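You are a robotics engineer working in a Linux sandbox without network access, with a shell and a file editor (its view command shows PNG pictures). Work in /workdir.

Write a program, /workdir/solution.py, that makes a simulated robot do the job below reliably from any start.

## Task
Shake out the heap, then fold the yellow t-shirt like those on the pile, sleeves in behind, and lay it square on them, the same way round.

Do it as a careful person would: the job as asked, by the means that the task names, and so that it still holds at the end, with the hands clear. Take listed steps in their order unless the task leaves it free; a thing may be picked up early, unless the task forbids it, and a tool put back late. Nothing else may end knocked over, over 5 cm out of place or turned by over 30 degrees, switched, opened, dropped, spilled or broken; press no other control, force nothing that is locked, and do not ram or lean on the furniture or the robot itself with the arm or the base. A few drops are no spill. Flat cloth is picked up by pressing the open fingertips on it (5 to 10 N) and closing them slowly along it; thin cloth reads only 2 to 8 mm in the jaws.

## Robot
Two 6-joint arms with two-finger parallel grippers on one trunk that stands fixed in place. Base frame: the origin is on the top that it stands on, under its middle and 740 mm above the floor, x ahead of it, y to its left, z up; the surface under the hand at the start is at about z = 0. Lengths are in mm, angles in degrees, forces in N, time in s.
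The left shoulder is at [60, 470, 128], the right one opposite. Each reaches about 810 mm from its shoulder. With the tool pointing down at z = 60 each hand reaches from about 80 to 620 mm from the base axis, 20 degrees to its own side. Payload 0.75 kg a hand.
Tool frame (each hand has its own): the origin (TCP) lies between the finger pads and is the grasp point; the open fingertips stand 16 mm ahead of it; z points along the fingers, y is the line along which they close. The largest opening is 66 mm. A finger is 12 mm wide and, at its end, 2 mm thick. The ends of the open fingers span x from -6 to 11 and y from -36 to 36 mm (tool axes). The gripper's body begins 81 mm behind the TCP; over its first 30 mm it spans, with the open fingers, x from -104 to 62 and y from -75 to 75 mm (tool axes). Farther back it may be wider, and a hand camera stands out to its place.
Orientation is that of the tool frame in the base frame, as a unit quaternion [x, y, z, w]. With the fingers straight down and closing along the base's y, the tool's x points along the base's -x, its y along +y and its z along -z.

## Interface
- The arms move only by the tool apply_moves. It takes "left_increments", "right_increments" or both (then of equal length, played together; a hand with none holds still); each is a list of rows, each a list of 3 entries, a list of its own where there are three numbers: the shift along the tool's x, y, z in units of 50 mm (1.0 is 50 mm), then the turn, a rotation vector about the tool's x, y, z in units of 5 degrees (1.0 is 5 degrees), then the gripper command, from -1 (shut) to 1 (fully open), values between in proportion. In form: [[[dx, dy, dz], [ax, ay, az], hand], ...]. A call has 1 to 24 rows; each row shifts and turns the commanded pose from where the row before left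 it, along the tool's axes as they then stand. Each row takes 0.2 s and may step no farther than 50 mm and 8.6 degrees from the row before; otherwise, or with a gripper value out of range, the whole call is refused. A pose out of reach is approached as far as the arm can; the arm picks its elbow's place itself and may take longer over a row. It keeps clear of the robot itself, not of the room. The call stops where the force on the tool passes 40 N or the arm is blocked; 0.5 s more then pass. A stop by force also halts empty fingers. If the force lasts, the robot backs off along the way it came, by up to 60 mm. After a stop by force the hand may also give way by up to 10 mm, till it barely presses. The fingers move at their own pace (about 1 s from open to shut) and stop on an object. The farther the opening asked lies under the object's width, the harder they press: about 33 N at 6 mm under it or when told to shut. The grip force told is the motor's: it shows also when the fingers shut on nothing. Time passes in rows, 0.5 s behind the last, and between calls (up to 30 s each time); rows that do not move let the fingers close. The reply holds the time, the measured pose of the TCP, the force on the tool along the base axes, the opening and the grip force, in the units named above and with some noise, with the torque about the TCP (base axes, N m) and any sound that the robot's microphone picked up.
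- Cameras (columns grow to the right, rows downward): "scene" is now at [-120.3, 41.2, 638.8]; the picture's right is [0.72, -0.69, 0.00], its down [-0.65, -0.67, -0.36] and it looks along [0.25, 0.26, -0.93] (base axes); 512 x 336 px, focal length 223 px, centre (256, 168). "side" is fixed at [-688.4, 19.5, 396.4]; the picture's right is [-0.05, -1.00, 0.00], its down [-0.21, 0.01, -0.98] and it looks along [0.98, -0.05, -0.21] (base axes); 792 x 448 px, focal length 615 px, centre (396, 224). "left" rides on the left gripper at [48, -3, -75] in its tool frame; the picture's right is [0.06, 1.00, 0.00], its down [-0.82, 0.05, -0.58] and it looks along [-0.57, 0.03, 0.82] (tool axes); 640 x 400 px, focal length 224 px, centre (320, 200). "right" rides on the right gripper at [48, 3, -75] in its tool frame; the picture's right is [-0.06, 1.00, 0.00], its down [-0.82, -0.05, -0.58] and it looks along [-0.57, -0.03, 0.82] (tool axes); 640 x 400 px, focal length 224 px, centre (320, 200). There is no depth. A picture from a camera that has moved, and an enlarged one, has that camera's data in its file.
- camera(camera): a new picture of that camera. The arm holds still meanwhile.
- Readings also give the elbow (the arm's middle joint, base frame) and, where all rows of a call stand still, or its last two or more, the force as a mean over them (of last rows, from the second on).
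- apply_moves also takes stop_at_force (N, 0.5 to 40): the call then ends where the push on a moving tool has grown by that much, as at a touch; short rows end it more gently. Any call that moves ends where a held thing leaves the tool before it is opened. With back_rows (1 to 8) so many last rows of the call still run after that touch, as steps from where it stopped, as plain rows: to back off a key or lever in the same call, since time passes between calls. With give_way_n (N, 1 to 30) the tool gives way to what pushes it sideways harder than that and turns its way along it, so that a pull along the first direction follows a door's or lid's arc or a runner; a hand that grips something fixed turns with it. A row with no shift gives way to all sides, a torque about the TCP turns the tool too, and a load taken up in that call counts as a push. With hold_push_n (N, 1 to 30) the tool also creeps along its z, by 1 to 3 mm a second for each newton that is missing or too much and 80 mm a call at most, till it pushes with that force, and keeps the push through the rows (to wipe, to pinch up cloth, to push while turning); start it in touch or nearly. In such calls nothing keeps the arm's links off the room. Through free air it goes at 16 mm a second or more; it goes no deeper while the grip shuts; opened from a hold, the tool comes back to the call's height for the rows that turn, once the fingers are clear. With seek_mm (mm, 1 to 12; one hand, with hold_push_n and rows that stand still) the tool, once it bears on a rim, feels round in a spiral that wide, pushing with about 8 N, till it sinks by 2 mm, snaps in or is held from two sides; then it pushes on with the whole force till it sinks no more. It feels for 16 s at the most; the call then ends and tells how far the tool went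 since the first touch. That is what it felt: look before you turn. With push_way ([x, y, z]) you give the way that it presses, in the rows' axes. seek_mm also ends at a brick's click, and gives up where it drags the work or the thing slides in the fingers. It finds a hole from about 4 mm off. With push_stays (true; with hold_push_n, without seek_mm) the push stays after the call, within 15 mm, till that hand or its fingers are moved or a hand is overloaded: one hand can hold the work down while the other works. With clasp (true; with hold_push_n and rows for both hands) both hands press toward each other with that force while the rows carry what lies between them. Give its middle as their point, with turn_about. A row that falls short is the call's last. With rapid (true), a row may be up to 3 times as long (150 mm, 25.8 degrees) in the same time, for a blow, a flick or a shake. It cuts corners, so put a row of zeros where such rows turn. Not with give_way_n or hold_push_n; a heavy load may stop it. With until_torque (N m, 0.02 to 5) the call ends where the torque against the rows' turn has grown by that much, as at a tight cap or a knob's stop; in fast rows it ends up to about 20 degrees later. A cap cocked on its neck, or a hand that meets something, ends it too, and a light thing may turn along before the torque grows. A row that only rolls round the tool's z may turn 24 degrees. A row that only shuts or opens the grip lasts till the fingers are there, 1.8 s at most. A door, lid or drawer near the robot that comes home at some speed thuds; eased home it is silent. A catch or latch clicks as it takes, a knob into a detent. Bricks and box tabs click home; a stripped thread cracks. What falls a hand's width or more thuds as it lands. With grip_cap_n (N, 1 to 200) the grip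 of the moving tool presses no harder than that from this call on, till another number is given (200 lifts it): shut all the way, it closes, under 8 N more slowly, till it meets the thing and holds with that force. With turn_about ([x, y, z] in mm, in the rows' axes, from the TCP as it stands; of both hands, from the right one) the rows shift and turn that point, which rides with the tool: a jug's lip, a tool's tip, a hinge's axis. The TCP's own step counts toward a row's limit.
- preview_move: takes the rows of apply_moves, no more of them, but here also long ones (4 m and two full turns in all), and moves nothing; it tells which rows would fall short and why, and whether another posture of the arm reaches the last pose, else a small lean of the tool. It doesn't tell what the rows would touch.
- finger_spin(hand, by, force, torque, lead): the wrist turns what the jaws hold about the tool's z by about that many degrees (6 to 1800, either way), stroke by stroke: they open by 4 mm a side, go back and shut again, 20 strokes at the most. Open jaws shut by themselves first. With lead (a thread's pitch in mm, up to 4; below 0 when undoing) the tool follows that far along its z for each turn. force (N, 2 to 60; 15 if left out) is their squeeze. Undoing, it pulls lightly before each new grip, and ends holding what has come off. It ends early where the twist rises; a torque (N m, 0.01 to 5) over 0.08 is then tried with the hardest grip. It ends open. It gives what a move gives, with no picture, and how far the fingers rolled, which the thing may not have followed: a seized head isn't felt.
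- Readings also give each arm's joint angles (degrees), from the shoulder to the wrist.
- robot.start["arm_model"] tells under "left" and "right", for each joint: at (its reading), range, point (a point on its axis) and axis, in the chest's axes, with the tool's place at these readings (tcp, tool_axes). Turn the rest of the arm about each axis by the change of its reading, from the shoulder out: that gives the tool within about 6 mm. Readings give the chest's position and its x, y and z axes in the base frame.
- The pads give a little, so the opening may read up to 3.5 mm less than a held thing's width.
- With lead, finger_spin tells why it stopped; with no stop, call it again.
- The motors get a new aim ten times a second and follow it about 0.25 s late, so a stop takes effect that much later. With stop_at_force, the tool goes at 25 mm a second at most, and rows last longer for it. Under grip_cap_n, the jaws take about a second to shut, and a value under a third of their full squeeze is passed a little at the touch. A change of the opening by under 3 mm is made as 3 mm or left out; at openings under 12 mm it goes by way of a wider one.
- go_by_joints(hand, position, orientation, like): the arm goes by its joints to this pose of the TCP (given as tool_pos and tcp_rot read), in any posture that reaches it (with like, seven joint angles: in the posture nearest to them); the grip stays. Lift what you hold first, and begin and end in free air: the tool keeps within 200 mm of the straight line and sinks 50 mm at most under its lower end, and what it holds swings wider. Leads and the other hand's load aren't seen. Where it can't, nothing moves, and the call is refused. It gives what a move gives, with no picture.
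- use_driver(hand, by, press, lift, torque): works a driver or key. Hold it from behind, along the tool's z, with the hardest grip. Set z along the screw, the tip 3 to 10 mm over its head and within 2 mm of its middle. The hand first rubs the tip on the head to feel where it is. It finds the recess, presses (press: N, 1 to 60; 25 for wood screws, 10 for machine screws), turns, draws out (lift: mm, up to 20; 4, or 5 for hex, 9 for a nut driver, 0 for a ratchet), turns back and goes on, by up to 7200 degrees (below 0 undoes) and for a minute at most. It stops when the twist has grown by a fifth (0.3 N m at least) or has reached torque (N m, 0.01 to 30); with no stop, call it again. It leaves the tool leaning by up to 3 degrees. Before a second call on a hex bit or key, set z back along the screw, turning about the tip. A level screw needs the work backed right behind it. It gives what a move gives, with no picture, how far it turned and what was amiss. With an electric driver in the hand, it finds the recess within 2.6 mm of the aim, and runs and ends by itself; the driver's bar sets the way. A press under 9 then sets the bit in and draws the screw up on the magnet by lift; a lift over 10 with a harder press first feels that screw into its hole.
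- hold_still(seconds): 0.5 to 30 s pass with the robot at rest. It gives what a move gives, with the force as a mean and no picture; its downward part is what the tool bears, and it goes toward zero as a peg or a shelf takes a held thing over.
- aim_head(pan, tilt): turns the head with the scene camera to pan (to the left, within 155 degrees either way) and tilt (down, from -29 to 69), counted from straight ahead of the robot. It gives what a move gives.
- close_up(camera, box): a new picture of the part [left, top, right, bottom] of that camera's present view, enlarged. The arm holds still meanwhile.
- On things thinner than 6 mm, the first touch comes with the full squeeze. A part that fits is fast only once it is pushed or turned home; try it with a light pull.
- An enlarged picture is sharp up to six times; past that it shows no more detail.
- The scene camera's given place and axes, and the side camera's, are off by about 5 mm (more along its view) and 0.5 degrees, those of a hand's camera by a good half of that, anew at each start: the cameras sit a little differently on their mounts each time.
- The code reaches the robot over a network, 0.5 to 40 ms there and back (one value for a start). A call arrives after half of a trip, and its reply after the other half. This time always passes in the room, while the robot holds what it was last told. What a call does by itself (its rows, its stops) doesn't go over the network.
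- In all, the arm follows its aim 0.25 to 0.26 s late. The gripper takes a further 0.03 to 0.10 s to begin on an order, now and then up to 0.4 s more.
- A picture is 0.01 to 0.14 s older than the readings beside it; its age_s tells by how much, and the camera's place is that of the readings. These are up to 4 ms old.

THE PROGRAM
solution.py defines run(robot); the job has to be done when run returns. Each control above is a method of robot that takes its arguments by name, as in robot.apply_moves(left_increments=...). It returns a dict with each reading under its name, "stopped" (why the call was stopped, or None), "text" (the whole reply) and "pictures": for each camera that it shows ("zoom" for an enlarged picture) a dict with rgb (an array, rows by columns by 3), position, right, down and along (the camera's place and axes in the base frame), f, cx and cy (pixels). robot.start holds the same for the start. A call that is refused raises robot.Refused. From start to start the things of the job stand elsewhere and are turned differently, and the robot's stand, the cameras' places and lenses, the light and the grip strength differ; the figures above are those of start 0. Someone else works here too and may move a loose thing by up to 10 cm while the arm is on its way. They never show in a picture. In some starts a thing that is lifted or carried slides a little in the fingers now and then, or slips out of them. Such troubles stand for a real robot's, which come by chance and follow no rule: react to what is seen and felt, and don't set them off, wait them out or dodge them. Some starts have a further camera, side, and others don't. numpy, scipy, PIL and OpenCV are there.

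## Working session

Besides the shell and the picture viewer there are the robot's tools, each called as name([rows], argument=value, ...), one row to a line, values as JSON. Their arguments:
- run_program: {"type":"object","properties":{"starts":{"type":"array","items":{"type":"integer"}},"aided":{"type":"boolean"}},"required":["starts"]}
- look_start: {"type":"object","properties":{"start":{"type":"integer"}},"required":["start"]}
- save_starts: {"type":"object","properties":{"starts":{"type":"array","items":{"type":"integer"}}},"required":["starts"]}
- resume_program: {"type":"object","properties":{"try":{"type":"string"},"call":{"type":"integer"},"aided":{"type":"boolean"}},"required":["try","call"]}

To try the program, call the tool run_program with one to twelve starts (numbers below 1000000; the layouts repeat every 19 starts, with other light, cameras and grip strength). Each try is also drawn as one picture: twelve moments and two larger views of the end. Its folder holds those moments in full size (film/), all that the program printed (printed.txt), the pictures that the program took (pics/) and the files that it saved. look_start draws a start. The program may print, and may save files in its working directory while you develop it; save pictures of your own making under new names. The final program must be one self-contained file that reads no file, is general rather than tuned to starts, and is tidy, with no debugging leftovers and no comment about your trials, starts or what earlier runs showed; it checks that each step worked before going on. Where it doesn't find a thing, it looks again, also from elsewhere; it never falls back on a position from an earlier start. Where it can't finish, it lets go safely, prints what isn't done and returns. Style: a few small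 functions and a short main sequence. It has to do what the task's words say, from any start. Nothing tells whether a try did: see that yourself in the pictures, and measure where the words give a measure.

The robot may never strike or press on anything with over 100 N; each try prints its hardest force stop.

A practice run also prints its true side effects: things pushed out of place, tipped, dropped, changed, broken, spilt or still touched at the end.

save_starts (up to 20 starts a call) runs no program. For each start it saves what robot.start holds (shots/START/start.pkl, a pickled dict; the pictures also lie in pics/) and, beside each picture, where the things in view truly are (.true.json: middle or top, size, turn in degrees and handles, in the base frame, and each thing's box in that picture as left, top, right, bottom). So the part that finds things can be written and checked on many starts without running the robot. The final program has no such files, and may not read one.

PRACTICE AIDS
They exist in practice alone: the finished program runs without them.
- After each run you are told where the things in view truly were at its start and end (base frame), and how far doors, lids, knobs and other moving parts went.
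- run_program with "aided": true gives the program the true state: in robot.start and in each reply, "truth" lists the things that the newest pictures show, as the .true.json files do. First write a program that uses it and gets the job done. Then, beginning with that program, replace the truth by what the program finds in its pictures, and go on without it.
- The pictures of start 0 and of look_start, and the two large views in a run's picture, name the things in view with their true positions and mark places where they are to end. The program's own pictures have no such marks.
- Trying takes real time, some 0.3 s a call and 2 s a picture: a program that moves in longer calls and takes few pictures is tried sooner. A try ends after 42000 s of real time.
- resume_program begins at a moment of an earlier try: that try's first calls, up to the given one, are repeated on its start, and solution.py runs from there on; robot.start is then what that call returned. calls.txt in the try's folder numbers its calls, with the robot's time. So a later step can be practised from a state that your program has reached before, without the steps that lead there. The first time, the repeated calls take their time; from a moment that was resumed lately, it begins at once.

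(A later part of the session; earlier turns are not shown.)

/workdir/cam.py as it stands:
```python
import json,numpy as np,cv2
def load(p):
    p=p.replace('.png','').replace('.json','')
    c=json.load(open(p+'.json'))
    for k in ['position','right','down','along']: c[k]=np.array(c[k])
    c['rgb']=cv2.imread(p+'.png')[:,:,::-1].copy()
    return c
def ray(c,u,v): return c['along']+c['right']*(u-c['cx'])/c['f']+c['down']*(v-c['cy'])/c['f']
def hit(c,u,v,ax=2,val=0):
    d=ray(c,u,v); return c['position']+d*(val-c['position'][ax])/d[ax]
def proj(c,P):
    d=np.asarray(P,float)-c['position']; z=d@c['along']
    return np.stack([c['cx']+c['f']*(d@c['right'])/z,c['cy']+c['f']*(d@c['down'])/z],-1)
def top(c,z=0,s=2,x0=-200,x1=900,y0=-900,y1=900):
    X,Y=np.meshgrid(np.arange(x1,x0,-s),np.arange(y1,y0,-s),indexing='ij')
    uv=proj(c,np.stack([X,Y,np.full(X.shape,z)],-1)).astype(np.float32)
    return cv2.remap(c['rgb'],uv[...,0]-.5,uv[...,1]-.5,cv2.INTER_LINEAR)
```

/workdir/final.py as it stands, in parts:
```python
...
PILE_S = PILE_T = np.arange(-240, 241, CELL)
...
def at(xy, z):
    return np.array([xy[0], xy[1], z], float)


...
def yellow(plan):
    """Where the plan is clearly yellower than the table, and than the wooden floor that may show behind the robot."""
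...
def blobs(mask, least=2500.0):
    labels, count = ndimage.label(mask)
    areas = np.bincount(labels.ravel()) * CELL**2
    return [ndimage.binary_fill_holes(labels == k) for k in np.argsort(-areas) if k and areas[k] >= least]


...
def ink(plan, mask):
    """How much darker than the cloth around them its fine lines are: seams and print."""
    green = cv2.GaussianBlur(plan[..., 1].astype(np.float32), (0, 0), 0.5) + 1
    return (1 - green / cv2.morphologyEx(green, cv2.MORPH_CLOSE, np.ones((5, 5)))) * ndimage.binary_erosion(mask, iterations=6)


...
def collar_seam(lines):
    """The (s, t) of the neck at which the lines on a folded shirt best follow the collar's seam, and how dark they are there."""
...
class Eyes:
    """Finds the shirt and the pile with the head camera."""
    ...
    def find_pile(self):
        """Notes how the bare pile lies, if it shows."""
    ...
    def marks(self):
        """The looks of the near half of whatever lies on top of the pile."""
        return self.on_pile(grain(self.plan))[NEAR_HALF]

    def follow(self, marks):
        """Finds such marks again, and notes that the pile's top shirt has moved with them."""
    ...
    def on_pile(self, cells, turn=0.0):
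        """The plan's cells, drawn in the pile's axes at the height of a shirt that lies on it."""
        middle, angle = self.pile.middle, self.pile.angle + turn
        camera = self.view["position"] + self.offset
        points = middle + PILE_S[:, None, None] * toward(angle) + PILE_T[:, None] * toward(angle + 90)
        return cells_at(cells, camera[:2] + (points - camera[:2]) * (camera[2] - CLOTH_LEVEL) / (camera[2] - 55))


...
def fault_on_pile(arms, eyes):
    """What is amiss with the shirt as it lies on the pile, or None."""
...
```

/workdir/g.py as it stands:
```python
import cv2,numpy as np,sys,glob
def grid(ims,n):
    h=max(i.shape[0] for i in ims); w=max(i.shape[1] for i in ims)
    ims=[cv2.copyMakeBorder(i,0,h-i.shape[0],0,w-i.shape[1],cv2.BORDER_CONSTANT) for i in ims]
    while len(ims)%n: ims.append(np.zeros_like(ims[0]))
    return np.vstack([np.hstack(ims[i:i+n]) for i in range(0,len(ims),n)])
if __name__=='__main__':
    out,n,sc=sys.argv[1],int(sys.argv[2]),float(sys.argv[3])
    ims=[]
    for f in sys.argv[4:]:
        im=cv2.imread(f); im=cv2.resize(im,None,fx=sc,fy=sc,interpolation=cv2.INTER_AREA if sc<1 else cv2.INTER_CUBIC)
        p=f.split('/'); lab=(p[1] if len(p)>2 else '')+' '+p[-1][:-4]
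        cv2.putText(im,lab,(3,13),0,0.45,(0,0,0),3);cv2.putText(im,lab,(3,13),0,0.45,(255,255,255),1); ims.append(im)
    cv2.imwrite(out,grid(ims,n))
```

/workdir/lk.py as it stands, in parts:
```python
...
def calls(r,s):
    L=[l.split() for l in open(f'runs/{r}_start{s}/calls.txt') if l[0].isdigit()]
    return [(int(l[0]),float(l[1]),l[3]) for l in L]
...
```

```bash
cd /workdir && cat src/a_motion.py src/c_hands.py
```

```text
"""Shakes out a heaped t-shirt, folds it with the sleeves in behind, and lays it on the pile.

The shirt is regrasped until it hangs by its hem, and is laid out face up. It is then lifted along its right fold line
and laid down in a loop that turns both sides under. Last, it is lifted across its middle and drawn onto the pile.
Lengths are in mm and angles in degrees, in the base frame.
"""
import math
import re
from collections import namedtuple

import cv2
import numpy as np
from scipy import ndimage
from scipy.spatial.transform import Rotation

ATTEMPTS, TIME_FOR_ATTEMPTS = 20, 1400.0
# How far the folded shirt may seem to differ from the pile; less while there is ample time to fold it anew.
TOLERANCE, CLOSE_TOLERANCE, AMPLE_TIME = 25.0, 19.0, 500.0
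HANDS = ("left", "right")
OTHER = {"left": "right", "right": "left"}
OPEN, SHUT = 1.0, -1.0
PLAIN_ROW, RAPID_ROW = (49.5, 8.5), (146.0, 25.0)
UP = np.array([0.0, 0.0, 1.0])
PARK = {"left": np.array([350.0, 440.0, 215.0]), "right": np.array([330.0, -400.0, 185.0])}
FAR_AHEAD, TRAIL_END = np.array([1500.0, 140.0]), np.array([540.0, 400.0])
SHOULDER = {"left": np.array([60.0, 470.0, 128.0]), "right": np.array([60.0, -470.0, 128.0])}
UPPER_ARM, FOREARM, WRIST_TO_TIP, TCP_TO_TIP = 305.9, 300.0, 216.0, 16.0
# Balls round the gripper: x, y, z in tool axes from the fingertips, and radius.
GRIPPER = np.array([[-5, 0, -55, 28], [-8, 48, -108, 30], [-8, -48, -108, 30], [-60, 0, -122, 22], [-97, 0, -118, 26],
                    [45, 0, -93, 16], [-10, 0, -160, 36], [0, 0, -216, 45]], float)
# Bounds of the free room over the table.
SIDE_WALL, BACK_WALL, SHELF_FRONT, SHELF_UNDERSIDE, RIGHT_FOOT_EDGE = 572.0, 675.0, 370.0, 640.0, -368.0

# The plan view of the table: its cell size, the height it is drawn at, and the place of each cell.
CELL, CLOTH_LEVEL = 2.0, 4.0
GRID = np.stack(np.meshgrid(np.arange(740, -140, -CELL), np.arange(620, -560, -CELL), indexing="ij"), -1)
# The parts of the table, as x and y ranges, that the plan is put together from.
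TILES = [((-140, 700), (-560, 620)), ((200, 680), (-380, 20)), ((-80, 260), (-380, 20)), ((-20, 260), (-20, 380)),
         ((230, 680), (-20, 420))]
# The places, along and across the pile from its middle, at which it is drawn, and those of its near half.
PILE_S = PILE_T = np.arange(-240, 241, CELL)
NEAR_HALF = np.ix_(abs(PILE_S + 74) < 59, abs(PILE_T) < 105)

# The flat shirt, as (distance from the hem, distance from the centre line); its hem corners and cuffs, and where they point.
HALF_PATTERN = np.array([(0, 175), (288, 179), (285, 212), (375, 259), (450, 148), (488, 62), (478, 0)], float)
PATTERN = np.vstack([HALF_PATTERN, HALF_PATTERN[-2::-1] * [1, -1]])
CORNERS = np.array([[(0, 175), (-0.7, 0.7)], [(0, -175), (-0.7, -0.7)], [(350, 246), (0, 1)], [(350, -246), (0, -1)]])
FOLDED_LENGTH, FOLDED_WIDTH = 244.0, 215.0
# The sides are folded in a little farther than that, as they spread again when the shirt is lifted.
STRIP_WIDTH = 192.0
# The way of the last fold, along the pile from its middle and in height. Any higher, and the sleeves swing out.
OVER_PILE, ONTO_PILE = ((90, 176), (35, 204), (-25, 170)), ((-81, 97), (-98, 66))

Corner = namedtuple("Corner", "place way free")
Spot = namedtuple("Spot", "place inward")
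Lie = namedtuple("Lie", "middle angle")


class Mishap(Exception):
    """A step did not work."""


def unit(v):
    v = np.asarray(v, float)
    return v / max(np.linalg.norm(v), 1e-9)


def heading(v):
    return math.degrees(math.atan2(v[1], v[0]))


def toward(angle):
    return np.array([math.cos(math.radians(angle)), math.sin(math.radians(angle))])


def wrap(angle, period=360.0):
    return (angle + period / 2) % period - period / 2


def at(xy, z):
    return np.array([xy[0], xy[1], z], float)


def tool_axes(yaw, lean=0.0):
    """Fingers down, then leaning toward the heading `yaw`; they close across that heading."""
    return Rotation.from_euler("ZY", [yaw, 180.0 - lean], degrees=True).as_matrix()


def turned(axes, about, angle):
    return Rotation.from_rotvec(unit(about) * angle, degrees=True).as_matrix() @ axes


def outward(hand, point):
    return heading(np.asarray(point)[:2] - SHOULDER[hand][:2])


def possible(hand, tip, axes, other=None):
    """For each of several tool axes: whether the arm reaches the tip with them, clear of the room and the mast."""
    wrist = tip - WRIST_TO_TIP * axes[:, :, 2]
    w = wrist - SHOULDER[hand]
    far = np.linalg.norm(w, axis=1)
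    good = (far > 150) & (far < UPPER_ARM + FOREARM - 10)
    far = np.clip(far, 150, UPPER_ARM + FOREARM - 10)
    waist, rise = np.arctan2(w[:, 1], w[:, 0]), np.arctan2(w[:, 2], np.hypot(w[:, 0], w[:, 1]))
    shoulder = math.radians(78.75) - rise - np.arccos((UPPER_ARM**2 + far**2 - FOREARM**2) / (2 * UPPER_ARM * far))
    slope = rise - np.arccos((FOREARM**2 + far**2 - UPPER_ARM**2) / (2 * FOREARM * far))
    forearm = np.stack([np.cos(slope) * np.cos(waist), np.cos(slope) * np.sin(waist), np.sin(slope)], 1)
    across = np.stack([-np.sin(waist), np.cos(waist), 0 * waist], 1)
    m = np.stack([np.cross(across, forearm), across, forearm], 1) @ axes
    twist = wrap(np.arctan2(m[:, 1, 2], m[:, 0, 2]), math.pi)
    bend = np.degrees(np.arctan2(m[:, 0, 2] * np.cos(twist) + m[:, 1, 2] * np.sin(twist), m[:, 2, 2]))
    good &= (shoulder < math.radians(68)) & (abs(twist) < 1.3) & (bend > -100) & (bend < 120) & (np.hypot(w[:, 0], w[:, 1]) > 110)
    good &= SHOULDER[hand][1] - (20 - 300 * np.sin(shoulder)) * np.sin(waist) + 50 * abs(np.cos(waist)) < SIDE_WALL
    balls = [(tip + axes @ ball[:3], ball[3]) for ball in GRIPPER]
    if other is not None and np.linalg.norm(other[0] - tip) < 330:
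        theirs = other[0] + GRIPPER[:, :3] @ other[1].T
        for centre, radius in balls:
            good &= (np.linalg.norm(centre[:, None] - theirs, axis=2) > radius + GRIPPER[:, 3] + 12).all(1)
    balls += [(wrist - back * forearm, 35) for back in (50, 100, 150, 200)]
    for centre, radius in balls:
        x, y, z = centre.T
        good &= (z > radius + 8 + min(tip[2], 0)) & (x + radius < BACK_WALL) & (y + radius < SIDE_WALL)
        good &= (x + radius < SHELF_FRONT) | (z + radius < SHELF_UNDERSIDE)
        good &= np.hypot(x + 0.15 * (z - 70), y) > radius + np.where(z < 125, 48, 35)
    return good


TILTS = Rotation.from_rotvec([at(toward(way) * tilt, 0) for tilt in range(0, 112, 3)
                              for way in np.linspace(0, 360, min(1 + 2 * tilt, 48), endpoint=False)], degrees=True).as_matrix()


def within_reach(hand, tip, axes, other=None):
    """The tool axes, tilted as little as the arm needs to bring the fingertips there."""
    for tilts in np.split(TILTS, [1, 250]):
        good = possible(hand, tip, axes @ tilts, other)
        if good.any():
            return axes @ tilts[np.argmax(good)]
    return axes


def postures(poses):
    """The hands' (tip, axes), tilted as far as needed; the right hand makes room for the left."""
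    found = {}
    for hand in sorted(poses):
        tip, axes = poses[hand]
        found[hand] = tip, within_reach(hand, tip, axes, found.get("left"))
    return found


def increment(start, end):
    """The shift of the TCP and the turn from one (tip, axes) to another, in the first one's axes."""
    shift = end[0] - start[0] - TCP_TO_TIP * (end[1] - start[1])[:, 2]
    return start[1].T @ shift, Rotation.from_matrix(start[1].T @ end[1]).as_rotvec(degrees=True)


def steps(start, end, limit):
    """Even steps of the hands from one set of poses to another, none longer than `limit` (mm, degrees)."""
    moves = {h: increment(start[h], end[h]) for h in end}
    count = max(1, math.ceil(np.max(np.linalg.norm(list(moves.values()), axis=2) / limit)))
    return [{h: (start[h][0] + (end[h][0] - start[h][0]) * part,
                 start[h][1] @ Rotation.from_rotvec(moves[h][1] * part, degrees=True).as_matrix()) for h in end}
            for part in np.arange(1, count + 1) / count]


def natural(tips, lean=0.0):
    """Tool axes that face away from each hand's shoulder."""
    return {hand: tool_axes(outward(hand, tip), lean) for hand, tip in tips.items()}


def pair(middle, angle, z, span):
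    """Places for both hands, the left one toward `angle` from their middle."""
    half = toward(angle) * span / 2
    return {"left": at(middle + half, z), "right": at(middle - half, z)}


class Arms:
    """Collects a path for the fingertips of both hands, in the base frame, and runs it."""

    def __init__(self, robot):
        self.robot = robot
        self.reply = robot.start
        self.grip = {h: OPEN if self.width(h) > 20 else SHUT for h in HANDS}
        self.aim = {h: self.pose(h) for h in HANDS}
        self.commanded = dict(self.aim)
        self.axes = {h: self.aim[h][1] for h in HANDS}
        self.misread = {h: np.zeros(2) for h in HANDS}
        self.path, self.adrift, self.sank = [], True, False

    def pose(self, hand):
        axes = Rotation.from_quat(self.reply[hand + "_tcp_rot"]).as_matrix()
        return self.reply[hand + "_tool_pos"] + TCP_TO_TIP * axes[:, 2], axes

    def tip(self, hand):
        return self.pose(hand)[0]

    def span(self):
        return np.linalg.norm(self.tip("left") - self.tip("right"))

    def width(self, hand):
        return self.reply[hand + "_width"]

    def push(self, hand):
        return self.reply[hand + "_wrist_force"][2]

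    def holding(self):
        return [h for h in HANDS if self.grip[h] == SHUT and self.width(h) > 0.6]

    def park(self):
        """Clears the table. After a stop the commanded poses are known only roughly, so they are set anew there."""
        self.reach(PARK).run()
        for hand, axes in natural(PARK).items() if self.adrift else ():
            self.reply = self.robot.go_by_joints(hand=hand, position=(PARK[hand] - TCP_TO_TIP * axes[:, 2]).tolist(),
                                                 orientation=Rotation.from_matrix(axes).as_quat().tolist())
            self.aim[hand] = self.commanded[hand] = self.pose(hand) if self.reply["stopped"] else (PARK[hand], axes)
        self.adrift = False

    def to(self, tips, axes=None, step=45.0):
        """Adds a straight leg of `step` mm a row. The hands keep their wished axes where they can."""
        self.axes.update(axes or {})
        limit = PLAIN_ROW if step < 50 else RAPID_ROW
        goals = postures({h: (np.array(p, float), self.axes[h]) for h, p in tips.items()})
        for poses in steps(self.aim, goals, (step, 0.93 * limit[1])):
            for part in steps(self.aim, postures(poses), limit):
                self.add(part)
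        return self

    def reach(self, tips, lean=0.0):
        return self.to(tips, natural(tips, lean))

    def by(self, hands, shift, step=45.0):
        return self.to({h: self.aim[h][0] + shift for h in hands}, step=step)

    def carry(self, route, axes=None):
        """Follows the route in short legs, each aimed beyond its end by as much as the soft arms then trail."""
        for tips in route:
            start = {h: self.tip(h) for h in tips}
            sinks = np.mean([start[h][2] - tips[h][2] for h in tips]) > 20
            count = math.ceil(max(np.linalg.norm(tips[h] - start[h]) for h in tips) / 36)
            for part in np.arange(1, count + 1) / count:
                # Friction holds the arms up as they begin to sink.
                most_sag, self.sank = 12 if sinks and not self.sank else 45, sinks
                lag = {h: np.clip(self.aim[h][0] - self.tip(h), -15, (15, 15, most_sag)) for h in tips}
                self.to({h: start[h] + part * (tips[h] - start[h]) + lag[h] for h in tips}, axes, 40).run()

    def nudge(self, shifts):
        """Adds one short row without any turn."""
        return self.add({h: (self.aim[h][0] + shift, self.aim[h][1]) for h, shift in shifts.items()})

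    def add(self, poses):
        if poses:
            self.path.append((poses, dict(self.grip)))
        self.aim = {**self.aim, **poses}
        return self

    def run(self):
        """Runs the path. It goes on after a row that fell short, or where the fingers let go of a fold that they only brushed."""
        path, self.path = self.path, []
        held = {h for h in self.holding() if self.width(h) < 20 and all(grip[h] == SHUT for _, grip in path)}
        trouble, breaks = None, 0
        while path and not trouble:
            trouble, done = self.send(path[:24])
            path = path[done:]
            if path and done < 24:
                breaks += 1
                trouble = trouble or ("the way is out of reach" if breaks > 12 else None)
                path[:1] = [(poses, path[0][1]) for poses in steps(self.commanded, path[0][0], PLAIN_ROW)]
            if not held <= set(self.holding()):
                trouble = "the shirt slipped out of the fingers"
        self.aim = dict(self.commanded)
        if trouble:
            self.axes = {h: self.aim[h][1] for h in HANDS}
            raise Mishap(trouble)

    def send(self, path):
        """Runs one call; gives what stopped it, if anything, and the number of rows done."""
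        rows, rapid, passed = {h: [] for poses, _ in path for h in poses}, False, []
        for poses, grip in path:
            for hand in rows:
                start, end = self.commanded[hand], poses.get(hand, self.commanded[hand])
                shift, spin = increment(start, end)
                rows[hand].append([(shift / 50).tolist(), (spin / 5).tolist(), grip[hand]])
                rapid |= np.linalg.norm(shift) > PLAIN_ROW[0] + 0.4 or np.linalg.norm(spin) > PLAIN_ROW[1] + 0.05
                self.commanded[hand] = end
            passed.append(dict(self.commanded))
        self.reply = self.robot.apply_moves(rapid=bool(rapid), **{h + "_increments": rows[h] for h in rows})
        stopped = self.reply["stopped"]
        row = (re.search(r"row (\d+).*left the tool", stopped) if stopped
               else re.search(r"out of reach.*?row (\d+)", self.reply["text"]))
        if row:
            self.commanded = passed[int(row[1]) - 1]
        for hand in rows:
            if stopped or hand + " hand out of reach" in self.reply["text"]:
                self.commanded[hand], self.adrift = self.pose(hand), True
        return (None, int(row[1])) if row else (stopped, len(path))


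def pinch_axes(hand, spot, least_lean=0):
    """Tool axes that put both fingertips on the table, closing across the spot's inward way as nearly as the arm can."""
    yaw = outward(hand, spot.place)
    most_lean = np.clip((np.linalg.norm(spot.place - SHOULDER[hand][:2]) - 400) / 4.5, least_lean + 10, 55)
    choices = sorted(((twist, lean) for twist in range(-80, 91, 10) for lean in range(least_lean or -20, int(most_lean) + 1, 5)),
                     key=lambda choice: 3 * abs(choice[0]) + abs(choice[1]))
    axes = np.array([tool_axes(yaw + wrap(heading(spot.inward) + twist - yaw, 180.0), lean) for twist, lean in choices])
    good = possible(hand, at(spot.place, -10), axes) & possible(hand, at(spot.place, 70), axes)
    return axes[np.argmax(good)] if good.any() else None


def stiffness(arms, hand):
    """How much harder the soft arm presses for each millimetre that it aims lower."""
    return 950.0 / np.linalg.norm((arms.tip(hand) - SHOULDER[hand])[:2])


def depth_for(arms, hand, push):
    """How much lower to aim so as to press with `push` newtons."""
    return np.clip((push - arms.push(hand)) / stiffness(arms, hand), -6, 12) + (2.5 if arms.push(hand) < 5.5 else 0)


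def touch_down(arms, places, axes, level=1.0):
    """Lowers the fingertips onto what lies at the places."""
    for height in (70, 27, 9, 0):
        arms.to({h: at(place, level + height) for h, place in places.items()}, axes)
    arms.run()
    for _ in range(2):
        arms.nudge({h: -UP * depth_for(arms, h, 7.0) for h in places if arms.push(h) < 5.5}).run()


def shut(arms, hands):
    """Shuts the fingers. Should they jam on the table, the hands rise a little and go on shutting."""
    arms.grip.update({h: SHUT for h in hands})
    for rises in ((-1.1, 1.1, -1.1, 1.1, -1.1), (1.5, -1.1, 1.1, -1.1, 1.1)):
        for rise in rises:
            arms.nudge({h: UP * rise for h in hands})
        try:
            return arms.run()
        except Mishap:
            continue


def pinch(arms, spots, opening=0.2, least_lean=0, level=1.0):
    """Presses the open fingertips on the cloth and closes them along it; a hand that misses tries farther in."""
    for push in (10.5, 13.0, 15.0):
        axes = {h: pinch_axes(h, spot, least_lean) for h, spot in spots.items()}
        if any(found is None for found in axes.values()):
            raise Mishap("the place to pinch is out of reach")
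        arms.grip.update({h: opening for h in spots})
        touch_down(arms, {h: spot.place for h, spot in spots.items()}, axes, level)
        arms.nudge({h: -UP * depth_for(arms, h, push) for h in spots})
        shut(arms, spots)
        spots = {h: Spot(place + 12 * inward, inward) for h, (place, inward) in spots.items() if arms.width(h) < 1.2}
        if not spots:
            return
    raise Mishap("the fingers did not catch the cloth")


def release(arms, hands, opening=0.0):
    """Opens the fingers and draws them off the cloth."""
    arms.grip.update({h: opening for h in hands})
    for back in (1.1, 1.1, 1.1, 4, 20):
        arms.nudge({h: -back * arms.aim[h][1][:, 2] for h in hands})
    return arms.by(hands, 45 * UP)


def shake(arms, hands, stroke=65.0):
    for _ in range(2):
        arms.by(hands, -stroke * UP, step=140).by(hands, stroke * UP, step=140)
    return arms


def put_down(arms):
    """Lays down whatever is held, on the free part of the table, and clears the hands."""
    for careful in (True, True, False):
        try:
            held = [h for h in arms.holding() if arms.tip(h)[2] > 60]
            if held and careful:
                hand, other = held[0], OTHER[held[0]]
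                release(arms, [other]).reach({other: PARK[other]}).run()
                arms.by([hand], 100 * UP).reach({hand: (220, 80, 540)}, 30).reach({hand: (500, 100, 35)}).run()
            return release(arms, HANDS, OPEN).park()
        except (Mishap, arms.robot.Refused):
            continue
```

```bash
cd /workdir && cat src/b_vision.py
```

```text
def project(picture, points):
    d = np.asarray(points, float) - picture["position"]
    depth = np.maximum(d @ picture["along"], 1.0)
    return np.stack([picture["cx"] + picture["f"] * (d @ picture["right"]) / depth,
                     picture["cy"] + picture["f"] * (d @ picture["down"]) / depth], -1)


def on_level(picture, pixel, z):
    """The point at height z that a pixel shows."""
    ray = picture["along"] + np.dot(np.subtract(pixel, (picture["cx"], picture["cy"])) / picture["f"],
                                    [picture["right"], picture["down"]])
    return picture["position"] + ray * (z - picture["position"][2]) / ray[2]


def from_above(pictures, z):
    """The pictures drawn on the level plane at height z; later ones cover earlier ones."""
    points = np.dstack([GRID, np.full(GRID.shape[:2], float(z))])
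    plan = np.zeros(points.shape, np.uint8)
    for picture in pictures:
        uv = (project(picture, points) - 0.5).astype(np.float32)
        cv2.remap(picture["rgb"], uv, None, cv2.INTER_LINEAR, plan, cv2.BORDER_TRANSPARENT)
    return plan


def yellow(plan):
    """Where the plan is clearly yellower than the table, and than the wooden floor that may show behind the robot."""
    rgb = cv2.GaussianBlur(plan.astype(np.float32), (0, 0), 0.8)
    warm = rgb[..., :2].min(2)
    yellowness = (warm - rgb[..., 2]) / np.maximum(warm, 90.0)
    table = np.percentile(yellowness[warm > 90], 40)
    return ndimage.binary_opening(yellowness > 0.7 * table + np.where(GRID[..., 0] > -80, 0.19, 0.32))


def blobs(mask, least=2500.0):
    labels, count = ndimage.label(mask)
    areas = np.bincount(labels.ravel()) * CELL**2
    return [ndimage.binary_fill_holes(labels == k) for k in np.argsort(-areas) if k and areas[k] >= least]


def cells_at(cells, points):
    return ndimage.map_coordinates(cells.astype(np.float32), np.moveaxis((GRID[0, 0] - points) / CELL, -1, 0), order=1)


def ink(plan, mask):
    """How much darker than the cloth around them its fine lines are: seams and print."""
    green = cv2.GaussianBlur(plan[..., 1].astype(np.float32), (0, 0), 0.5) + 1
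    return (1 - green / cv2.morphologyEx(green, cv2.MORPH_CLOSE, np.ones((5, 5)))) * ndimage.binary_erosion(mask, iterations=6)


def grain(plan):
    """The plan's fine light and dark marks, whatever shadows lie on it."""
    green = plan[..., 1].astype(np.float32) + 1
    return np.clip(cv2.GaussianBlur(green, (0, 0), 1.0) / cv2.GaussianBlur(green, (0, 0), 5.0) - 1, -0.06, 0.06)


def pattern_depth(points):
    """How far points lie inside the shirt's pattern; 0 outside."""
    shape = np.zeros((200, 200), np.uint8)
    cv2.fillPoly(shape, [np.int32((PATTERN[:, ::-1] + 300) / 4)], 1)
    index = np.clip((points + 300) / 4, 0, 199).astype(np.int16)
    return 4 * cv2.distanceTransform(shape, cv2.DIST_L2, 3)[index[..., 0], index[..., 1]]


def fit_draped(cloth, left, right):
    """Matches the pattern, doubled along the line between the hands, to the cloth that trails from them.

    Gives the overlap and, for both hem corners and both cuffs, the place, the way it points and whether it lies free."""
    span, middle, along = np.linalg.norm(left - right), (left + right) / 2, unit(left - right)
    frame = np.array([along, [-along[1], along[0]]])
    probes = np.mgrid[-350:351:12, 24:460:12].reshape(2, -1).T.astype(np.float32)
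    seen = cells_at(cloth, middle + probes @ frame) > 0.5
    rim = np.mgrid[10:500:16, -256:257:16].reshape(2, -1).T.astype(np.float32)
    rim = rim[(pattern_depth(rim) > 4) & (pattern_depth(rim) < 24)]
    first, second = (rim[k] for k in np.nonzero(abs(np.linalg.norm(rim[:, None] - rim, axis=2) - span) < 55))
    if not len(first):
        return 0.0, []
    ways = (first - second) / np.linalg.norm(first - second, axis=1, keepdims=True)
    frames, middles = np.stack([ways, ways[:, ::-1] * np.float32([-1, 1])], 1), (first + second)[:, None] / 2
    covered = sum(pattern_depth(middles + probes * np.float32([1, side]) @ frames) for side in (1, -1)) > 0
    overlap = (covered & seen).sum(1) / np.maximum((covered | seen).sum(1), 1)
    k = np.argmax(overlap)
    corners = []
    for place, way in CORNERS:
        place, way = frames[k] @ (place - middles[k, 0]), frames[k] @ way
        free = pattern_depth(middles[k, 0] + place * [1, -1] @ frames[k]) == 0 and abs(place[1]) > 70
        side = [1, np.sign(place[1])]
        corners.append(Corner(middle + place * side @ frame, way * side @ frame, free))
    return overlap[k], corners


def spot_at(points, corner):
    """The spot to pinch a corner of the points by."""
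    inward = unit(points[np.linalg.norm(points - corner, axis=1) < 50].mean(0) - corner)
    return Spot(corner + 15 * inward, inward)


def corner_near(points, guess, way):
    """The spot to pinch the corner by that lies about `guess` and points along `way`, or None if there is none."""
    corner = points[np.argmax(points @ way - 0.3 * np.linalg.norm(points - guess, axis=1))]
    return spot_at(points, corner) if np.linalg.norm(corner - guess) < 130 else None


def tucked_under(points, spot):
    """Whether the square corner at the spot looks blunt."""
    near = np.linalg.norm(points - spot.place + 15 * spot.inward, axis=1) < 40
    return 360 * near.sum() * CELL**2 / (math.pi * 40**2) > 128


class Outline:
    """Cloth that lies roughly lengthwise away from the robot, in its own axes: s along it and t to its left."""

    def __init__(self, points, angle=None):
        self.angle = wrap(cv2.minAreaRect(points.astype(np.float32))[2], 90.0) if angle is None else angle
        self.along, self.across = toward(self.angle), toward(self.angle + 90)
        self.s, self.t = points @ self.along, points @ self.across
        self.near, self.far = np.percentile(self.s, [0.3, 99.9])
        self.length = self.far - self.near

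    def place(self, s, t):
        return s * self.along + t * self.across

    def edges(self, s):
        """The right and the left edge at s."""
        band = self.t[abs(self.s - s) < 8]
        if not len(band):
            raise Mishap("the shirt is shorter than it should be")
        return np.array([band.min(), band.max()])

    def ends(self, t):
        """The near and the far end at t."""
        band = self.s[abs(self.t - t) < 8]
        if not len(band):
            raise Mishap("the shirt is narrower than it should be")
        return np.array([band.min(), band.max()])


def as_pile(points):
    """Middle and collar heading of the points if they look like the pile, else None.

    The camera also sees the pile's left flank, so the width is counted from its right edge."""
    shape = Outline(points)
    right, left = np.percentile(shape.t, [0.5, 99.5])
    filled = len(points) * CELL**2 / (shape.length * (left - right))
    if filled > 0.85 and abs(shape.length - FOLDED_LENGTH - 5) < 25 and abs(left - right - FOLDED_WIDTH - 8) < 25:
        return Lie(shape.place(shape.near + FOLDED_LENGTH / 2, right + FOLDED_WIDTH / 2 - 3), shape.angle)
    return None


def collar_seam(lines):
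    """The (s, t) of the neck at which the lines on a folded shirt best follow the collar's seam, and how dark they are there."""
    lines = ndimage.gaussian_filter(np.clip(lines, 0.0, 0.13), 1.0)
    turns = np.radians(np.arange(-70, 71, 4))
    necks = np.mgrid[80:151:2, -50:51:2].reshape(2, -1).T
    fits = []
    for half_width in (62, 67, 72, 77):
        seams = necks[:, None] + np.stack([-68 * np.cos(turns), half_width * np.sin(turns)], 1)
        darkness = ndimage.map_coordinates(lines, np.moveaxis(seams - PILE_S[0], -1, 0) / CELL, order=1).mean(1)
        fits.append((darkness.max() - np.median(darkness), necks[np.argmax(darkness)]))
    return max(fits, key=lambda fit: fit[0])[::-1]


def creases(green, neck):
    """How strongly lengthwise creases show in the neck opening, where a shirt that is bunched up buckles first."""
    slopes = np.gradient(cv2.GaussianBlur(np.log(green + 1), (0, 0), 1.2), axis=1)
    return slopes[np.ix_(abs(PILE_S - neck[0] + 42) < 17, abs(PILE_T - neck[1]) < 27)].std()


def fingertip_in(picture, tip, axes):
    """Where the picture shows the shut fingertips that are read at `tip` on the table, or None."""
    grey = cv2.GaussianBlur(picture["rgb"].mean(2).astype(np.float32), (0, 0), 1.0)
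    pixels = np.dstack(np.meshgrid(np.arange(grey.shape[1]), np.arange(grey.shape[0]))) + 0.5
    centre = project(picture, tip)
    near = np.linalg.norm(pixels - centre, axis=2) < 36 * picture["f"] / ((tip - picture["position"]) @ picture["along"])
    finger, table = np.percentile(grey[near], [2, 80])
    if finger > 0.6 * table:
        return None
    dark = pixels[near & (grey < finger + 0.3 * (table - finger))]
    ahead = dark @ unit(project(picture, tip + axes[:, 2]) - centre)
    return on_level(picture, dark[ahead > ahead.max() - 4].mean(0), 0.0)


class Eyes:
    """Finds the shirt and the pile with the head camera."""

    def __init__(self, robot):
        self.robot = robot
        self.offset, self.miss = np.zeros(3), np.zeros(2)
        # How the pile's top shirt lies, how it should lie, and how far from there the work may have shifted it.
        self.pile, self.home, self.pile_play = None, None, 0.0
        self.pile_marks = None
        self.pile_area = np.zeros(GRID.shape[:2], bool)
        self.turn_to(0)

    def turn_to(self, pan):
        self.pan = pan
        self.robot.aim_head(pan=pan, tilt=63)
        self.view = self.robot.camera(camera="scene")["pictures"]["scene"]

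    def close_up(self, xs, ys):
        """An enlarged picture of that part of the table, its camera put right by the offset."""
        pixels = project(self.view, [(x, y, 0) for x in xs for y in ys])
        box = [*np.maximum(pixels.min(0) - 3, 0), *np.minimum(pixels.max(0) + 3, self.view["rgb"].shape[1::-1])]
        picture = self.robot.close_up(camera="scene", box=[int(edge) for edge in box])["pictures"]["zoom"]
        return {**picture, "position": picture["position"] + self.offset}

    def raised(self, points, z):
        """The true places of points of the plan that lie at height z."""
        camera = self.view["position"] + self.offset
        return camera[:2] + (points - camera[:2]) * (camera[2] - z) / (camera[2] - CLOTH_LEVEL)

    def look(self):
        """Draws a new plan of the table."""
        self.plan = from_above([self.close_up(xs, ys) for xs, ys in TILES], CLOTH_LEVEL)
        self.cloth = yellow(self.plan)

    def find_pile(self):
        """Notes how the bare pile lies, if it shows."""
        for blob in blobs(self.cloth):
            found = as_pile(self.raised(GRID[blob], 32.0))
            if found and found.middle[1] < -60:
                self.pile_area = ndimage.binary_dilation(blob, iterations=4)
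                if self.home is None or np.linalg.norm(found.middle - self.home.middle) > self.pile_play:
                    self.pile = self.home = found
                    self.pile_marks = self.marks()
        if self.pile:
            self.follow(self.pile_marks)

    def marks(self):
        """The looks of the near half of whatever lies on top of the pile."""
        return self.on_pile(grain(self.plan))[NEAR_HALF]

    def follow(self, marks):
        """Finds such marks again, and notes that the pile's top shirt has moved with them."""
        cells, fits = grain(self.plan), []
        for turn in range(-14, 15):
            scores = cv2.matchTemplate(self.on_pile(cells, turn), marks, cv2.TM_CCOEFF_NORMED)
            fits.append((scores.max(), self.pile.angle + turn, *np.unravel_index(scores.argmax(), scores.shape)))
        score, angle, row, column = max(fits)
        if score > 0.5:
            s, t = (CELL * (found - first.min()) for found, first in zip((row, column), NEAR_HALF))
            self.pile = Lie(self.pile.middle + s * toward(angle) + t * toward(angle + 90), angle)

    def for_arms(self, lie):
        """A lie of the pile as the arms read it; the offset was measured farther out, where it is larger."""
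        return Lie(lie.middle - 0.45 * self.offset[:2], lie.angle)

    def target(self):
        """The middle and heading to lay the shirt by.

        They make up for what the collar has missed by so far, and keep the near end off the right arm's foot."""
        middle, angle = self.for_arms(self.pile)
        along, across = toward(angle), toward(angle + 90)
        corner = self.pile.middle - FOLDED_LENGTH / 2 * along - FOLDED_WIDTH / 2 * across
        aside = np.clip(RIGHT_FOOT_EDGE - corner[1], 0, 22)
        return Lie(middle + 0.6 * aside * toward(angle + 65) - self.miss[0] * along - 0.45 * self.miss[1] * across,
                   angle - 0.2 * aside - 0.26 * self.miss[1])

    def shirt(self):
        """The cells of the plan that the shirt covers."""
        found = blobs(self.cloth & ~self.pile_area)
        if not found:
            raise Mishap("the shirt is not to be seen on the table")
        return found[0]

    def on_pile(self, cells, turn=0.0):
        """The plan's cells, drawn in the pile's axes at the height of a shirt that lies on it."""
        middle, angle = self.pile.middle, self.pile.angle + turn
        camera = self.view["position"] + self.offset
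        points = middle + PILE_S[:, None, None] * toward(angle) + PILE_T[:, None] * toward(angle + 90)
        return cells_at(cells, camera[:2] + (points - camera[:2]) * (camera[2] - CLOTH_LEVEL) / (camera[2] - 55))
```

```bash
cd /workdir && cat at.py rp2.py; python3 rp2.py 055 2>&1 | tail -50
```

```text
"""mid-look and end-look of every attempt in tidy runs: python3 at.py RUN"""
import sys,importlib,pickle
from final import *
from g import grid
from cam import load
from lk import looks,calls
r=sys.argv[1]; T=importlib.import_module('t'+r).T; ims=[]; out={}
for s in T:
    top0,y0=np.array(T[s][0],float),T[s][1]
    fs,idx=looks(r,s); A=calls(r,s); C=[c for c in A if c[2]=='close_up']
    F=np.array([toward(y0+90),toward(y0+180)]); off=None; L=[]
    for i in idx:
        pics=[load(f) for f in fs[i:i+5]]; cam=pics[0]['position']; plan=from_above(pics,4); cl=yellow(plan)
        if off is None:
            for b in blobs(cl):
                g=as_pile(cam[:2]+(GRID[b]-cam[:2])*(cam[2]-32)/(cam[2]-4))
                if g and g[0][1]<-60: off=top0-g[0]
        rest=cl&(np.linalg.norm(GRID-top0,axis=2)>290)
        L.append(dict(call=C[i][0],t=C[i][1],plan=plan,cam=cam,away=rest.sum()*4))
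    out[s]=dict(off=off,looks=L)
    print(s,[(l['call'],l['away']) for l in L if l['away']<9000 and l['t']>60])
pickle.dump(out,open(f'at{r}.pkl','wb'))
"""replay of tracking on a tidy run, with pictures"""
import sys,pickle,importlib,time,types
from final import *
from g import grid
np.set_printoptions(precision=0,suppress=True,linewidth=200)
r=sys.argv[1]; D=pickle.load(open(f'at{r}.pkl','rb')); T=importlib.import_module('t'+r).T
Eyes.turn_to=lambda s,p:None
ims=[]; rej=[]
for s in D:
    L=D[s]['looks']; off=D[s]['off']; E=Eyes(None); E.view={'position':L[0]['cam']}; E.offset=at(off,0)
    def see(l):
        E.plan=ndimage.shift(l['plan'],(-off[0]/2,-off[1]/2,0),order=1); E.cloth=yellow(E.plan)
    def rel():
        F=np.array([toward(E.home.angle),toward(E.home.angle+90)]); return str(F@(E.pile.middle-E.home.middle))+'%.0f'%(E.pile.angle-E.home.angle)
    def pic(tag):
        p=E.pile; E.pile=E.home; im=np.dstack([E.on_pile(E.plan[...,c]) for c in (2,1,0)])[::-1,::-1][20:-10,30:-30].astype(np.uint8).copy(); E.pile=p
        F=np.array([toward(E.home.angle),toward(E.home.angle+90)]); px=lambda q:((np.array([180,200])-(F@(q-E.home.middle))[::-1])/2).astype(int)
        for q,c in ((E.home,(0,0,255)),(p,(255,0,0))):
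            cv2.polylines(im,[np.array([px(q.middle+u*122*toward(q.angle)+v*107*toward(q.angle+90)) for u,v in ((1,1),(1,-1),(-1,-1),(-1,1))])],True,c,1)
        cv2.putText(im,f'{s}#{k} {tag}',(3,14),0,.45,(160,0,160),1); return im
    k=0
    for n,l in enumerate(L):
        if l['away']<9000 and L[n-1]['away']>=9000 and l['t']>60:
            k+=1; see(L[n-1]); E.find_pile(); before=rel(); E.pile_play=45.; see(l); E.follow(E.pile_marks); mid=rel(); row=[pic('mid')]
            see(L[n+1]); row.append(pic('laid')); after=''
            if n+2<len(L) and L[n+2]['away']<9000 and L[n+2]['t']-L[n+1]['t']>5:
                m=E.marks(); see(L[n+2]); E.follow(m); after='pushed '+rel(); row.append(pic('pushed')); ims+=row
            E.miss[:]=0
            res=[fault_on_pile(types.SimpleNamespace(reply={'time':t}),E) for t in (0,2000)]
            if res[0]: rej.append(row[-1])
            neck,cl=collar_seam(E.on_pile(ink(E.plan,E.cloth)))
            print(s,k,'t',l['t'],'before',before,'mid',mid,after,'miss',neck-(122,-4),'%.3f'%cl,[x and x[:26] for x in res])
cv2.imwrite('v/a.png',grid(ims+rej,6))
324 1 t 325.5 before [0. 0.]0 mid [-51.  10.]-4 pushed [-17.  -6.]-6 miss [-24  20] 0.046 ['the collar is not in the m', 'the shirt is larger than t']
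324 2 t 598.4 before [-23.  -2.]-5 mid [-25.  -1.]-5 pushed [-19.  -4.]-5 miss [ -6 -30] 0.037 ['the collar is not in the m', 'the collar is not in the m']
324 3 t 747.7 before [-19.  -2.]-4 mid [-19.  -2.]-4 pushed [-17.  -4.]-6 miss [0 2] 0.037 ['the shirt is larger than t', 'the shirt is larger than t']
324 4 t 943.9 before [-19.  -2.]-4 mid [-19.  -2.]-4 pushed [-17.  -4.]-5 miss [-12  -4] 0.044 ['the shirt stands out beyon', 'the shirt is larger than t']
324 5 t 1104.5 before [-17.  -2.]-4 mid [-17.  -2.]-4 pushed [-17.  -4.]-5 miss [-10   4] 0.036 ['the shirt is larger than t', None]
325 1 t 132.8 before [0. 0.]0 mid [0. 0.]0  miss [ 4 30] 0.026 ['the collar is not in the m', 'the collar is not in the m']
325 2 t 354.7 before [0. 0.]0 mid [0. 0.]0  miss [ -4 -18] 0.033 ['the shirt stands out beyon', 'the shirt stands out beyon']
325 3 t 508.9 before [0. 0.]0 mid [0. 0.]0  miss [-8 -6] 0.033 [None, None]
326 1 t 119.5 before [0. 0.]0 mid [0. 0.]0  miss [-6 26] 0.038 ['the collar is not in the m', None]
326 2 t 253.4 before [0. 0.]0 mid [-20.   8.]1 pushed [-2.  4.]2 miss [-4 -2] 0.036 [None, None]
327 1 t 164.3 before [0. 0.]0 mid [0. 0.]0  miss [-14   4] 0.038 ['the shirt stands out beyon', 'the shirt stands out beyon']
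327 2 t 360.2 before [0. 0.]0 mid [-2. -2.]-1  miss [0 8] 0.038 [None, None]
328 1 t 122.8 before [0. 0.]0 mid [-8.  4.]2  miss [14 28] 0.031 ['the collar is not in the m', 'the collar is not in the m']
328 2 t 310.9 before [-10.   4.]1 mid [-54.  13.]-4 pushed [43.  5.]5 miss [ 2 26] 0.026 ['the collar is not in the m', 'the shirt is larger than t']
328 3 t 474.1 before [-12.  -2.]9 mid [-12.  -2.]9  miss [ 6 24] 0.030 ['the collar is not in the m', None]
328 4 t 1054.9 before [-17.   2.]8 mid [-19.   2.]8 pushed [-19.   2.]8 miss [ 0 10] 0.032 [None, None]
328 5 t 1238.7 before [-19.   2.]8 mid [-19.   2.]8 pushed [-19.   2.]8 miss [  6 -28] 0.029 ['the collar is not in the m', 'the collar is not in the m']
329 1 t 113.7 before [0. 0.]0 mid [0. 0.]0  miss [0 4] 0.033 [None, None]
330 1 t 116.4 before [0. 0.]0 mid [0. 0.]0  miss [14  8] 0.021 [None, None]
331 1 t 130.2 before [0. 0.]0 mid [0. 0.]0  miss [-4  6] 0.036 [None, None]
332 1 t 165.2 before [0. 0.]0 mid [0. 0.]0  miss [-6  4] 0.039 [None, None]
339 1 t 115.0 before [0. 0.]0 mid [0. 0.]0  miss [-4  4] 0.033 [None, None]
340 1 t 248.7 before [0. 0.]0 mid [0. 0.]0  miss [-16 -18] 0.031 ['the shirt is larger than t', None]
340 2 t 525.6 before [0. 0.]0 mid [0. 0.]0  miss [14 42] 0.022 ['the collar is not in the m', 'the collar is not in the m']
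340 3 t 885.5 before [0. 0.]0 mid [0. 0.]0  miss [-8 -6] 0.027 ['the shirt stands out beyon', None]
342 1 t 214.6 before [0. 0.]0 mid [0. 0.]0  miss [ 8 -6] 0.033 [None, None]
```

```bash
cd /workdir && python3 - <<'E'
import re
L=[l.split() for l in open('runs/055_start328/calls.txt')]
# compress
out=[];prev=None
for l in L:
    n,t,_,k=l[:4]
    if prev and prev[2]==k: prev[3]+=1; prev[4]=t
    else:
        prev=[n,t,k,1,t]; out.append(prev)
for o in out:
    if float(o[1])>930: print(o)
E
ls runs/055_start328/film; cat lk.py
```

```text
['622', '934.3', 'apply_moves', 6, '951.9']
['628', '951.9', 'close_up', 5, '952.0']
['633', '956.0', 'apply_moves', 4, '967.0']
['637', '967.0', 'close_up', 5, '967.1']
['642', '970.5', 'apply_moves', 4, '981.4']
['646', '981.4', 'close_up', 5, '981.5']
['651', '985.9', 'apply_moves', 4, '996.8']
['655', '996.8', 'close_up', 5, '996.9']
['660', '1001.6', 'apply_moves', 5, '1018.3']
['665', '1018.4', 'close_up', 5, '1018.5']
['670', '1022.4', 'apply_moves', 4, '1031.6']
['674', '1031.6', 'close_up', 5, '1031.7']
['679', '1036.2', 'apply_moves', 1, '1036.2']
['680', '1036.2', 'close_up', 5, '1036.4']
['685', '1039.9', 'apply_moves', 11, '1054.9']
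['696', '1054.9', 'close_up', 5, '1055.0']
['701', '1056.2', 'apply_moves', 7, '1065.3']
['708', '1065.3', 'close_up', 5, '1065.4']
['713', '1070.8', 'apply_moves', 21, '1090.9']
['734', '1091.6', 'go_by_joints', 2, '1092.3']
['736', '1092.4', 'close_up', 5, '1092.5']
['741', '1097.0', 'apply_moves', 4, '1107.8']
['745', '1107.8', 'close_up', 5, '1107.9']
['750', '1113.3', 'apply_moves', 4, '1124.4']
['754', '1124.4', 'close_up', 5, '1124.5']
['759', '1129.9', 'apply_moves', 5, '1143.2']
['764', '1143.2', 'close_up', 5, '1143.3']
['769', '1146.7', 'apply_moves', 4, '1157.1']
['773', '1157.1', 'close_up', 5, '1157.2']
['778', '1161.5', 'apply_moves', 4, '1172.4']
['782', '1172.4', 'close_up', 5, '1172.5']
['787', '1177.1', 'apply_moves', 5, '1193.7']
['792', '1193.7', 'close_up', 5, '1193.8']
['797', '1198.1', 'apply_moves', 4, '1207.3']
['801', '1207.3', 'close_up', 5, '1207.4']
['806', '1211.8', 'apply_moves', 2, '1215.0']
['808', '1215.0', 'close_up', 5, '1215.1']
['813', '1219.5', 'apply_moves', 1, '1219.5']
['814', '1219.5', 'close_up', 5, '1219.6']
['819', '1223.2', 'apply_moves', 11, '1238.7']
['830', '1238.7', 'close_up', 5, '1238.8']
['835', '1239.7', 'apply_moves', 7, '1248.8']
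['842', '1248.8', 'close_up', 5, '1248.9']
['847', '1254.3', 'apply_moves', 21, '1274.3']
['868', '1275.1', 'go_by_joints', 2, '1275.8']
['870', '1275.8', 'close_up', 5, '1275.9']
['875', '1280.3', 'apply_moves', 4, '1291.0']
['879', '1291.0', 'close_up', 5, '1291.2']
['884', '1296.0', 'apply_moves', 4, '1306.8']
['888', '1306.8', 'close_up', 5, '1306.9']
['893', '1312.3', 'apply_moves', 5, '1326.9']
['898', '1326.9', 'close_up', 5, '1327.0']
['903', '1330.2', 'apply_moves', 4, '1340.6']
['907', '1340.7', 'close_up', 5, '1340.8']
['912', '1345.0', 'apply_moves', 4, '1356.1']
['916', '1356.1', 'close_up', 5, '1356.2']
['921', '1360.7', 'apply_moves', 6, '1378.2']
['927', '1378.2', 'close_up', 5, '1378.4']
['932', '1382.3', 'apply_moves', 8, '1400.8']
['940', '1401.6', 'go_by_joints', 2, '1402.3']
00_0s.png
01_38s.png
02_96s.png
03_139s.png
04_229s.png
05_321s.png
06_504s.png
07_700s.png
08_868s.png
09_1014s.png
10_1257s.png
11_1402s.png
"""all looks at the pile in a tidy run, in the true start frame: python3 lk.py RUN start [z] """
import sys,glob,importlib,json
from final import *
from g import grid
from cam import load
def looks(r,s):
    fs=sorted(glob.glob(f'runs/{r}_start{s}/pics/*_zoom.png'),key=lambda f:int(f.split('/')[-1].split('_')[0]))
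    js=[json.load(open(f[:-4]+'.json')) for f in fs]
    sig=lambda j:(round(j['f']),round(j['cx']),round(j['cy']))
    return fs,[i for i,j in enumerate(js) if sig(j)==sig(js[0])]
def calls(r,s):
    L=[l.split() for l in open(f'runs/{r}_start{s}/calls.txt') if l[0].isdigit()]
    return [(int(l[0]),float(l[1]),l[3]) for l in L]
if __name__=='__main__':
    r,s=sys.argv[1],int(sys.argv[2]); T=importlib.import_module('t'+r).T
    top0,y0=np.array(T[s][0],float),T[s][1]
    fs,idx=looks(r,s); C=[c for c in calls(r,s) if c[2]=='close_up']; assert len(C)==len(fs),(len(C),len(fs))
    F=np.array([toward(y0+90),toward(y0+180)]); off=None; ims=[]
    for i in idx:
        pics=[load(f) for f in fs[i:i+5]]; cam=pics[0]['position']; cl=yellow(from_above(pics,4)); f=None
        for b in blobs(cl):
            g=as_pile(cam[:2]+(GRID[b]-cam[:2])*(cam[2]-32)/(cam[2]-4))
            if g and g[0][1]<-60: f=g
        if off is None: off=top0-f[0]; da=y0+90-f[1]
        print(C[i][0],C[i][1],None if f is None else ((F@(f[0]+off-top0)).round(),round(f[1]+da-y0-90,1)))
        S,Tt=np.meshgrid(np.arange(180,-180,-1.6),np.arange(180,-180,-1.6),indexing='ij'); P=top0+np.stack([S,Tt],-1)@F-off
        im=np.zeros(S.shape+(3,),np.uint8)
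        for p in pics:
            uv=(project(p,np.dstack([P,np.full(S.shape,46.)]))-.5).astype(np.float32)
            cv2.remap(np.ascontiguousarray(p['rgb'][...,::-1]),uv,None,cv2.INTER_CUBIC,im,cv2.BORDER_TRANSPARENT)
        px=lambda q:(int((180-q[1])/1.6),int((180-q[0])/1.6))
        cv2.rectangle(im,px((122,107)),px((-122,-107)),(255,0,0),1)
        cv2.putText(im,f'{s} c{C[i][0]} {C[i][1]:.0f}s',(3,14),0,.45,(160,0,160),1)
        if not ims or np.abs(im[20:].astype(int)-ims[-1][20:]).mean()>4.5: ims.append(im)
    cv2.imwrite(f'v/l{s}.png',grid(ims,min(len(ims),6)))
```

```bash
cd /workdir && cat > fe.py <<'E'
"""far-edge measures of all lays in tidy runs"""
import sys,pickle,importlib,types
from final import *
np.set_printoptions(precision=0,suppress=True,linewidth=200)
Eyes.turn_to=lambda s,p:None
for r in sys.argv[1:]:
  D=pickle.load(open(f'at{r}.pkl','rb'))
  for s in D:
    L=D[s]['looks']; off=D[s]['off']; E=Eyes(None); E.view={'position':L[0]['cam']}; E.offset=at(off,0)
    def see(l):
        E.plan=ndimage.shift(l['plan'],(-off[0]/2,-off[1]/2,0),order=1); E.cloth=yellow(E.plan)
    k=0
    for n,l in enumerate(L):
        if l['away']<9000 and L[n-1]['away']>=9000 and l['t']>60:
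            k+=1; see(L[n-1]); E.find_pile(); E.pile_play=45.; see(l); E.follow(E.pile_marks); see(L[n+1]); last=n+1
            if n+2<len(L) and L[n+2]['away']<9000 and L[n+2]['t']-L[n+1]['t']>5:
                m=E.marks(); see(L[n+2]); E.follow(m); last=n+2
            E.miss[:]=0
            res=fault_on_pile(types.SimpleNamespace(reply={'time':l['t']}),E)
            if res and last!=len(L)-1: continue
            cloth=E.on_pile(blobs(E.cloth)[0])>.5
            far=lambda a,b:np.array([PILE_S[cloth[:,j]].max(initial=-999) for j in np.nonzero((PILE_T>=a)&(PILE_T<=b))[0]])
            neck,cl=collar_seam(E.on_pile(ink(E.plan,E.cloth)))
            t=neck[1]
            print(r,s,k,'END' if last==len(L)-1 else '   ','far max',far(-130,130).max(),'mid',np.median(far(t-25,t+25)),'shoulders',np.median(far(t+75,t+92)),np.median(far(t-92,t-75)),'neck',neck,'near',PILE_S[cloth.any(1)].min(),res)
E
python3 fe.py 052 055
```

```text
052 312 3 END far max 116.0 mid 102.0 shoulders 106.0 100.0 neck [112 -12] near -142.0 None
052 313 1 END far max 116.0 mid 98.0 shoulders 100.0 110.0 neck [114   6] near -138.0 None
052 314 2 END far max 120.0 mid 106.0 shoulders 110.0 116.0 neck [128 -12] near -132.0 None
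052 315 1 END far max 120.0 mid 106.0 shoulders 104.0 102.0 neck [110   2] near -138.0 None
052 316 2 END far max 118.0 mid 102.0 shoulders 98.0 108.0 neck [114  -6] near -128.0 None
052 317 1 END far max 122.0 mid 104.0 shoulders 100.0 108.0 neck [112  14] near -134.0 None
052 318 2 END far max 122.0 mid 114.0 shoulders 118.0 104.0 neck [134 -22] near -132.0 None
052 319 2 END far max 114.0 mid 98.0 shoulders 108.0 102.0 neck [120 -16] near -130.0 None
052 320 1 END far max 132.0 mid 120.0 shoulders 88.0 118.0 neck [128  16] near -130.0 the shirt is not smooth
052 321 1 END far max 128.0 mid 116.0 shoulders 118.0 108.0 neck [126   8] near -122.0 None
052 322 1 END far max 136.0 mid 118.0 shoulders 116.0 122.0 neck [126   8] near -134.0 None
052 323 1 END far max 130.0 mid 112.0 shoulders 112.0 120.0 neck [126   0] near -130.0 None
055 324 5 END far max 130.0 mid 126.0 shoulders 124.0 100.0 neck [112   0] near -138.0 None
055 325 3 END far max 118.0 mid 98.0 shoulders 110.0 100.0 neck [114 -10] near -138.0 None
055 326 2 END far max 124.0 mid 110.0 shoulders 116.0 106.0 neck [118  -6] near -134.0 None
055 327 2 END far max 130.0 mid 108.0 shoulders 118.0 102.0 neck [122   4] near -136.0 None
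055 328 4     far max 134.0 mid 116.0 shoulders 122.0 116.0 neck [122   6] near -134.0 None
055 329 1 END far max 126.0 mid 106.0 shoulders 108.0 110.0 neck [122   0] near -132.0 None
055 330 1 END far max 122.0 mid 108.0 shoulders 116.0 106.0 neck [136   4] near -136.0 None
055 331 1 END far max 124.0 mid 106.0 shoulders 110.0 112.0 neck [118   2] near -128.0 None
055 332 1 END far max 118.0 mid 102.0 shoulders 110.0 106.0 neck [116   0] near -136.0 None
055 339 1 END far max 120.0 mid 102.0 shoulders 100.0 108.0 neck [118   0] near -134.0 None
055 340 3 END far max 124.0 mid 104.0 shoulders 116.0 100.0 neck [114 -10] near -128.0 None
055 342 1 END far max 138.0 mid 136.0 shoulders 116.0 114.0 neck [130 -10] near -128.0 None
```

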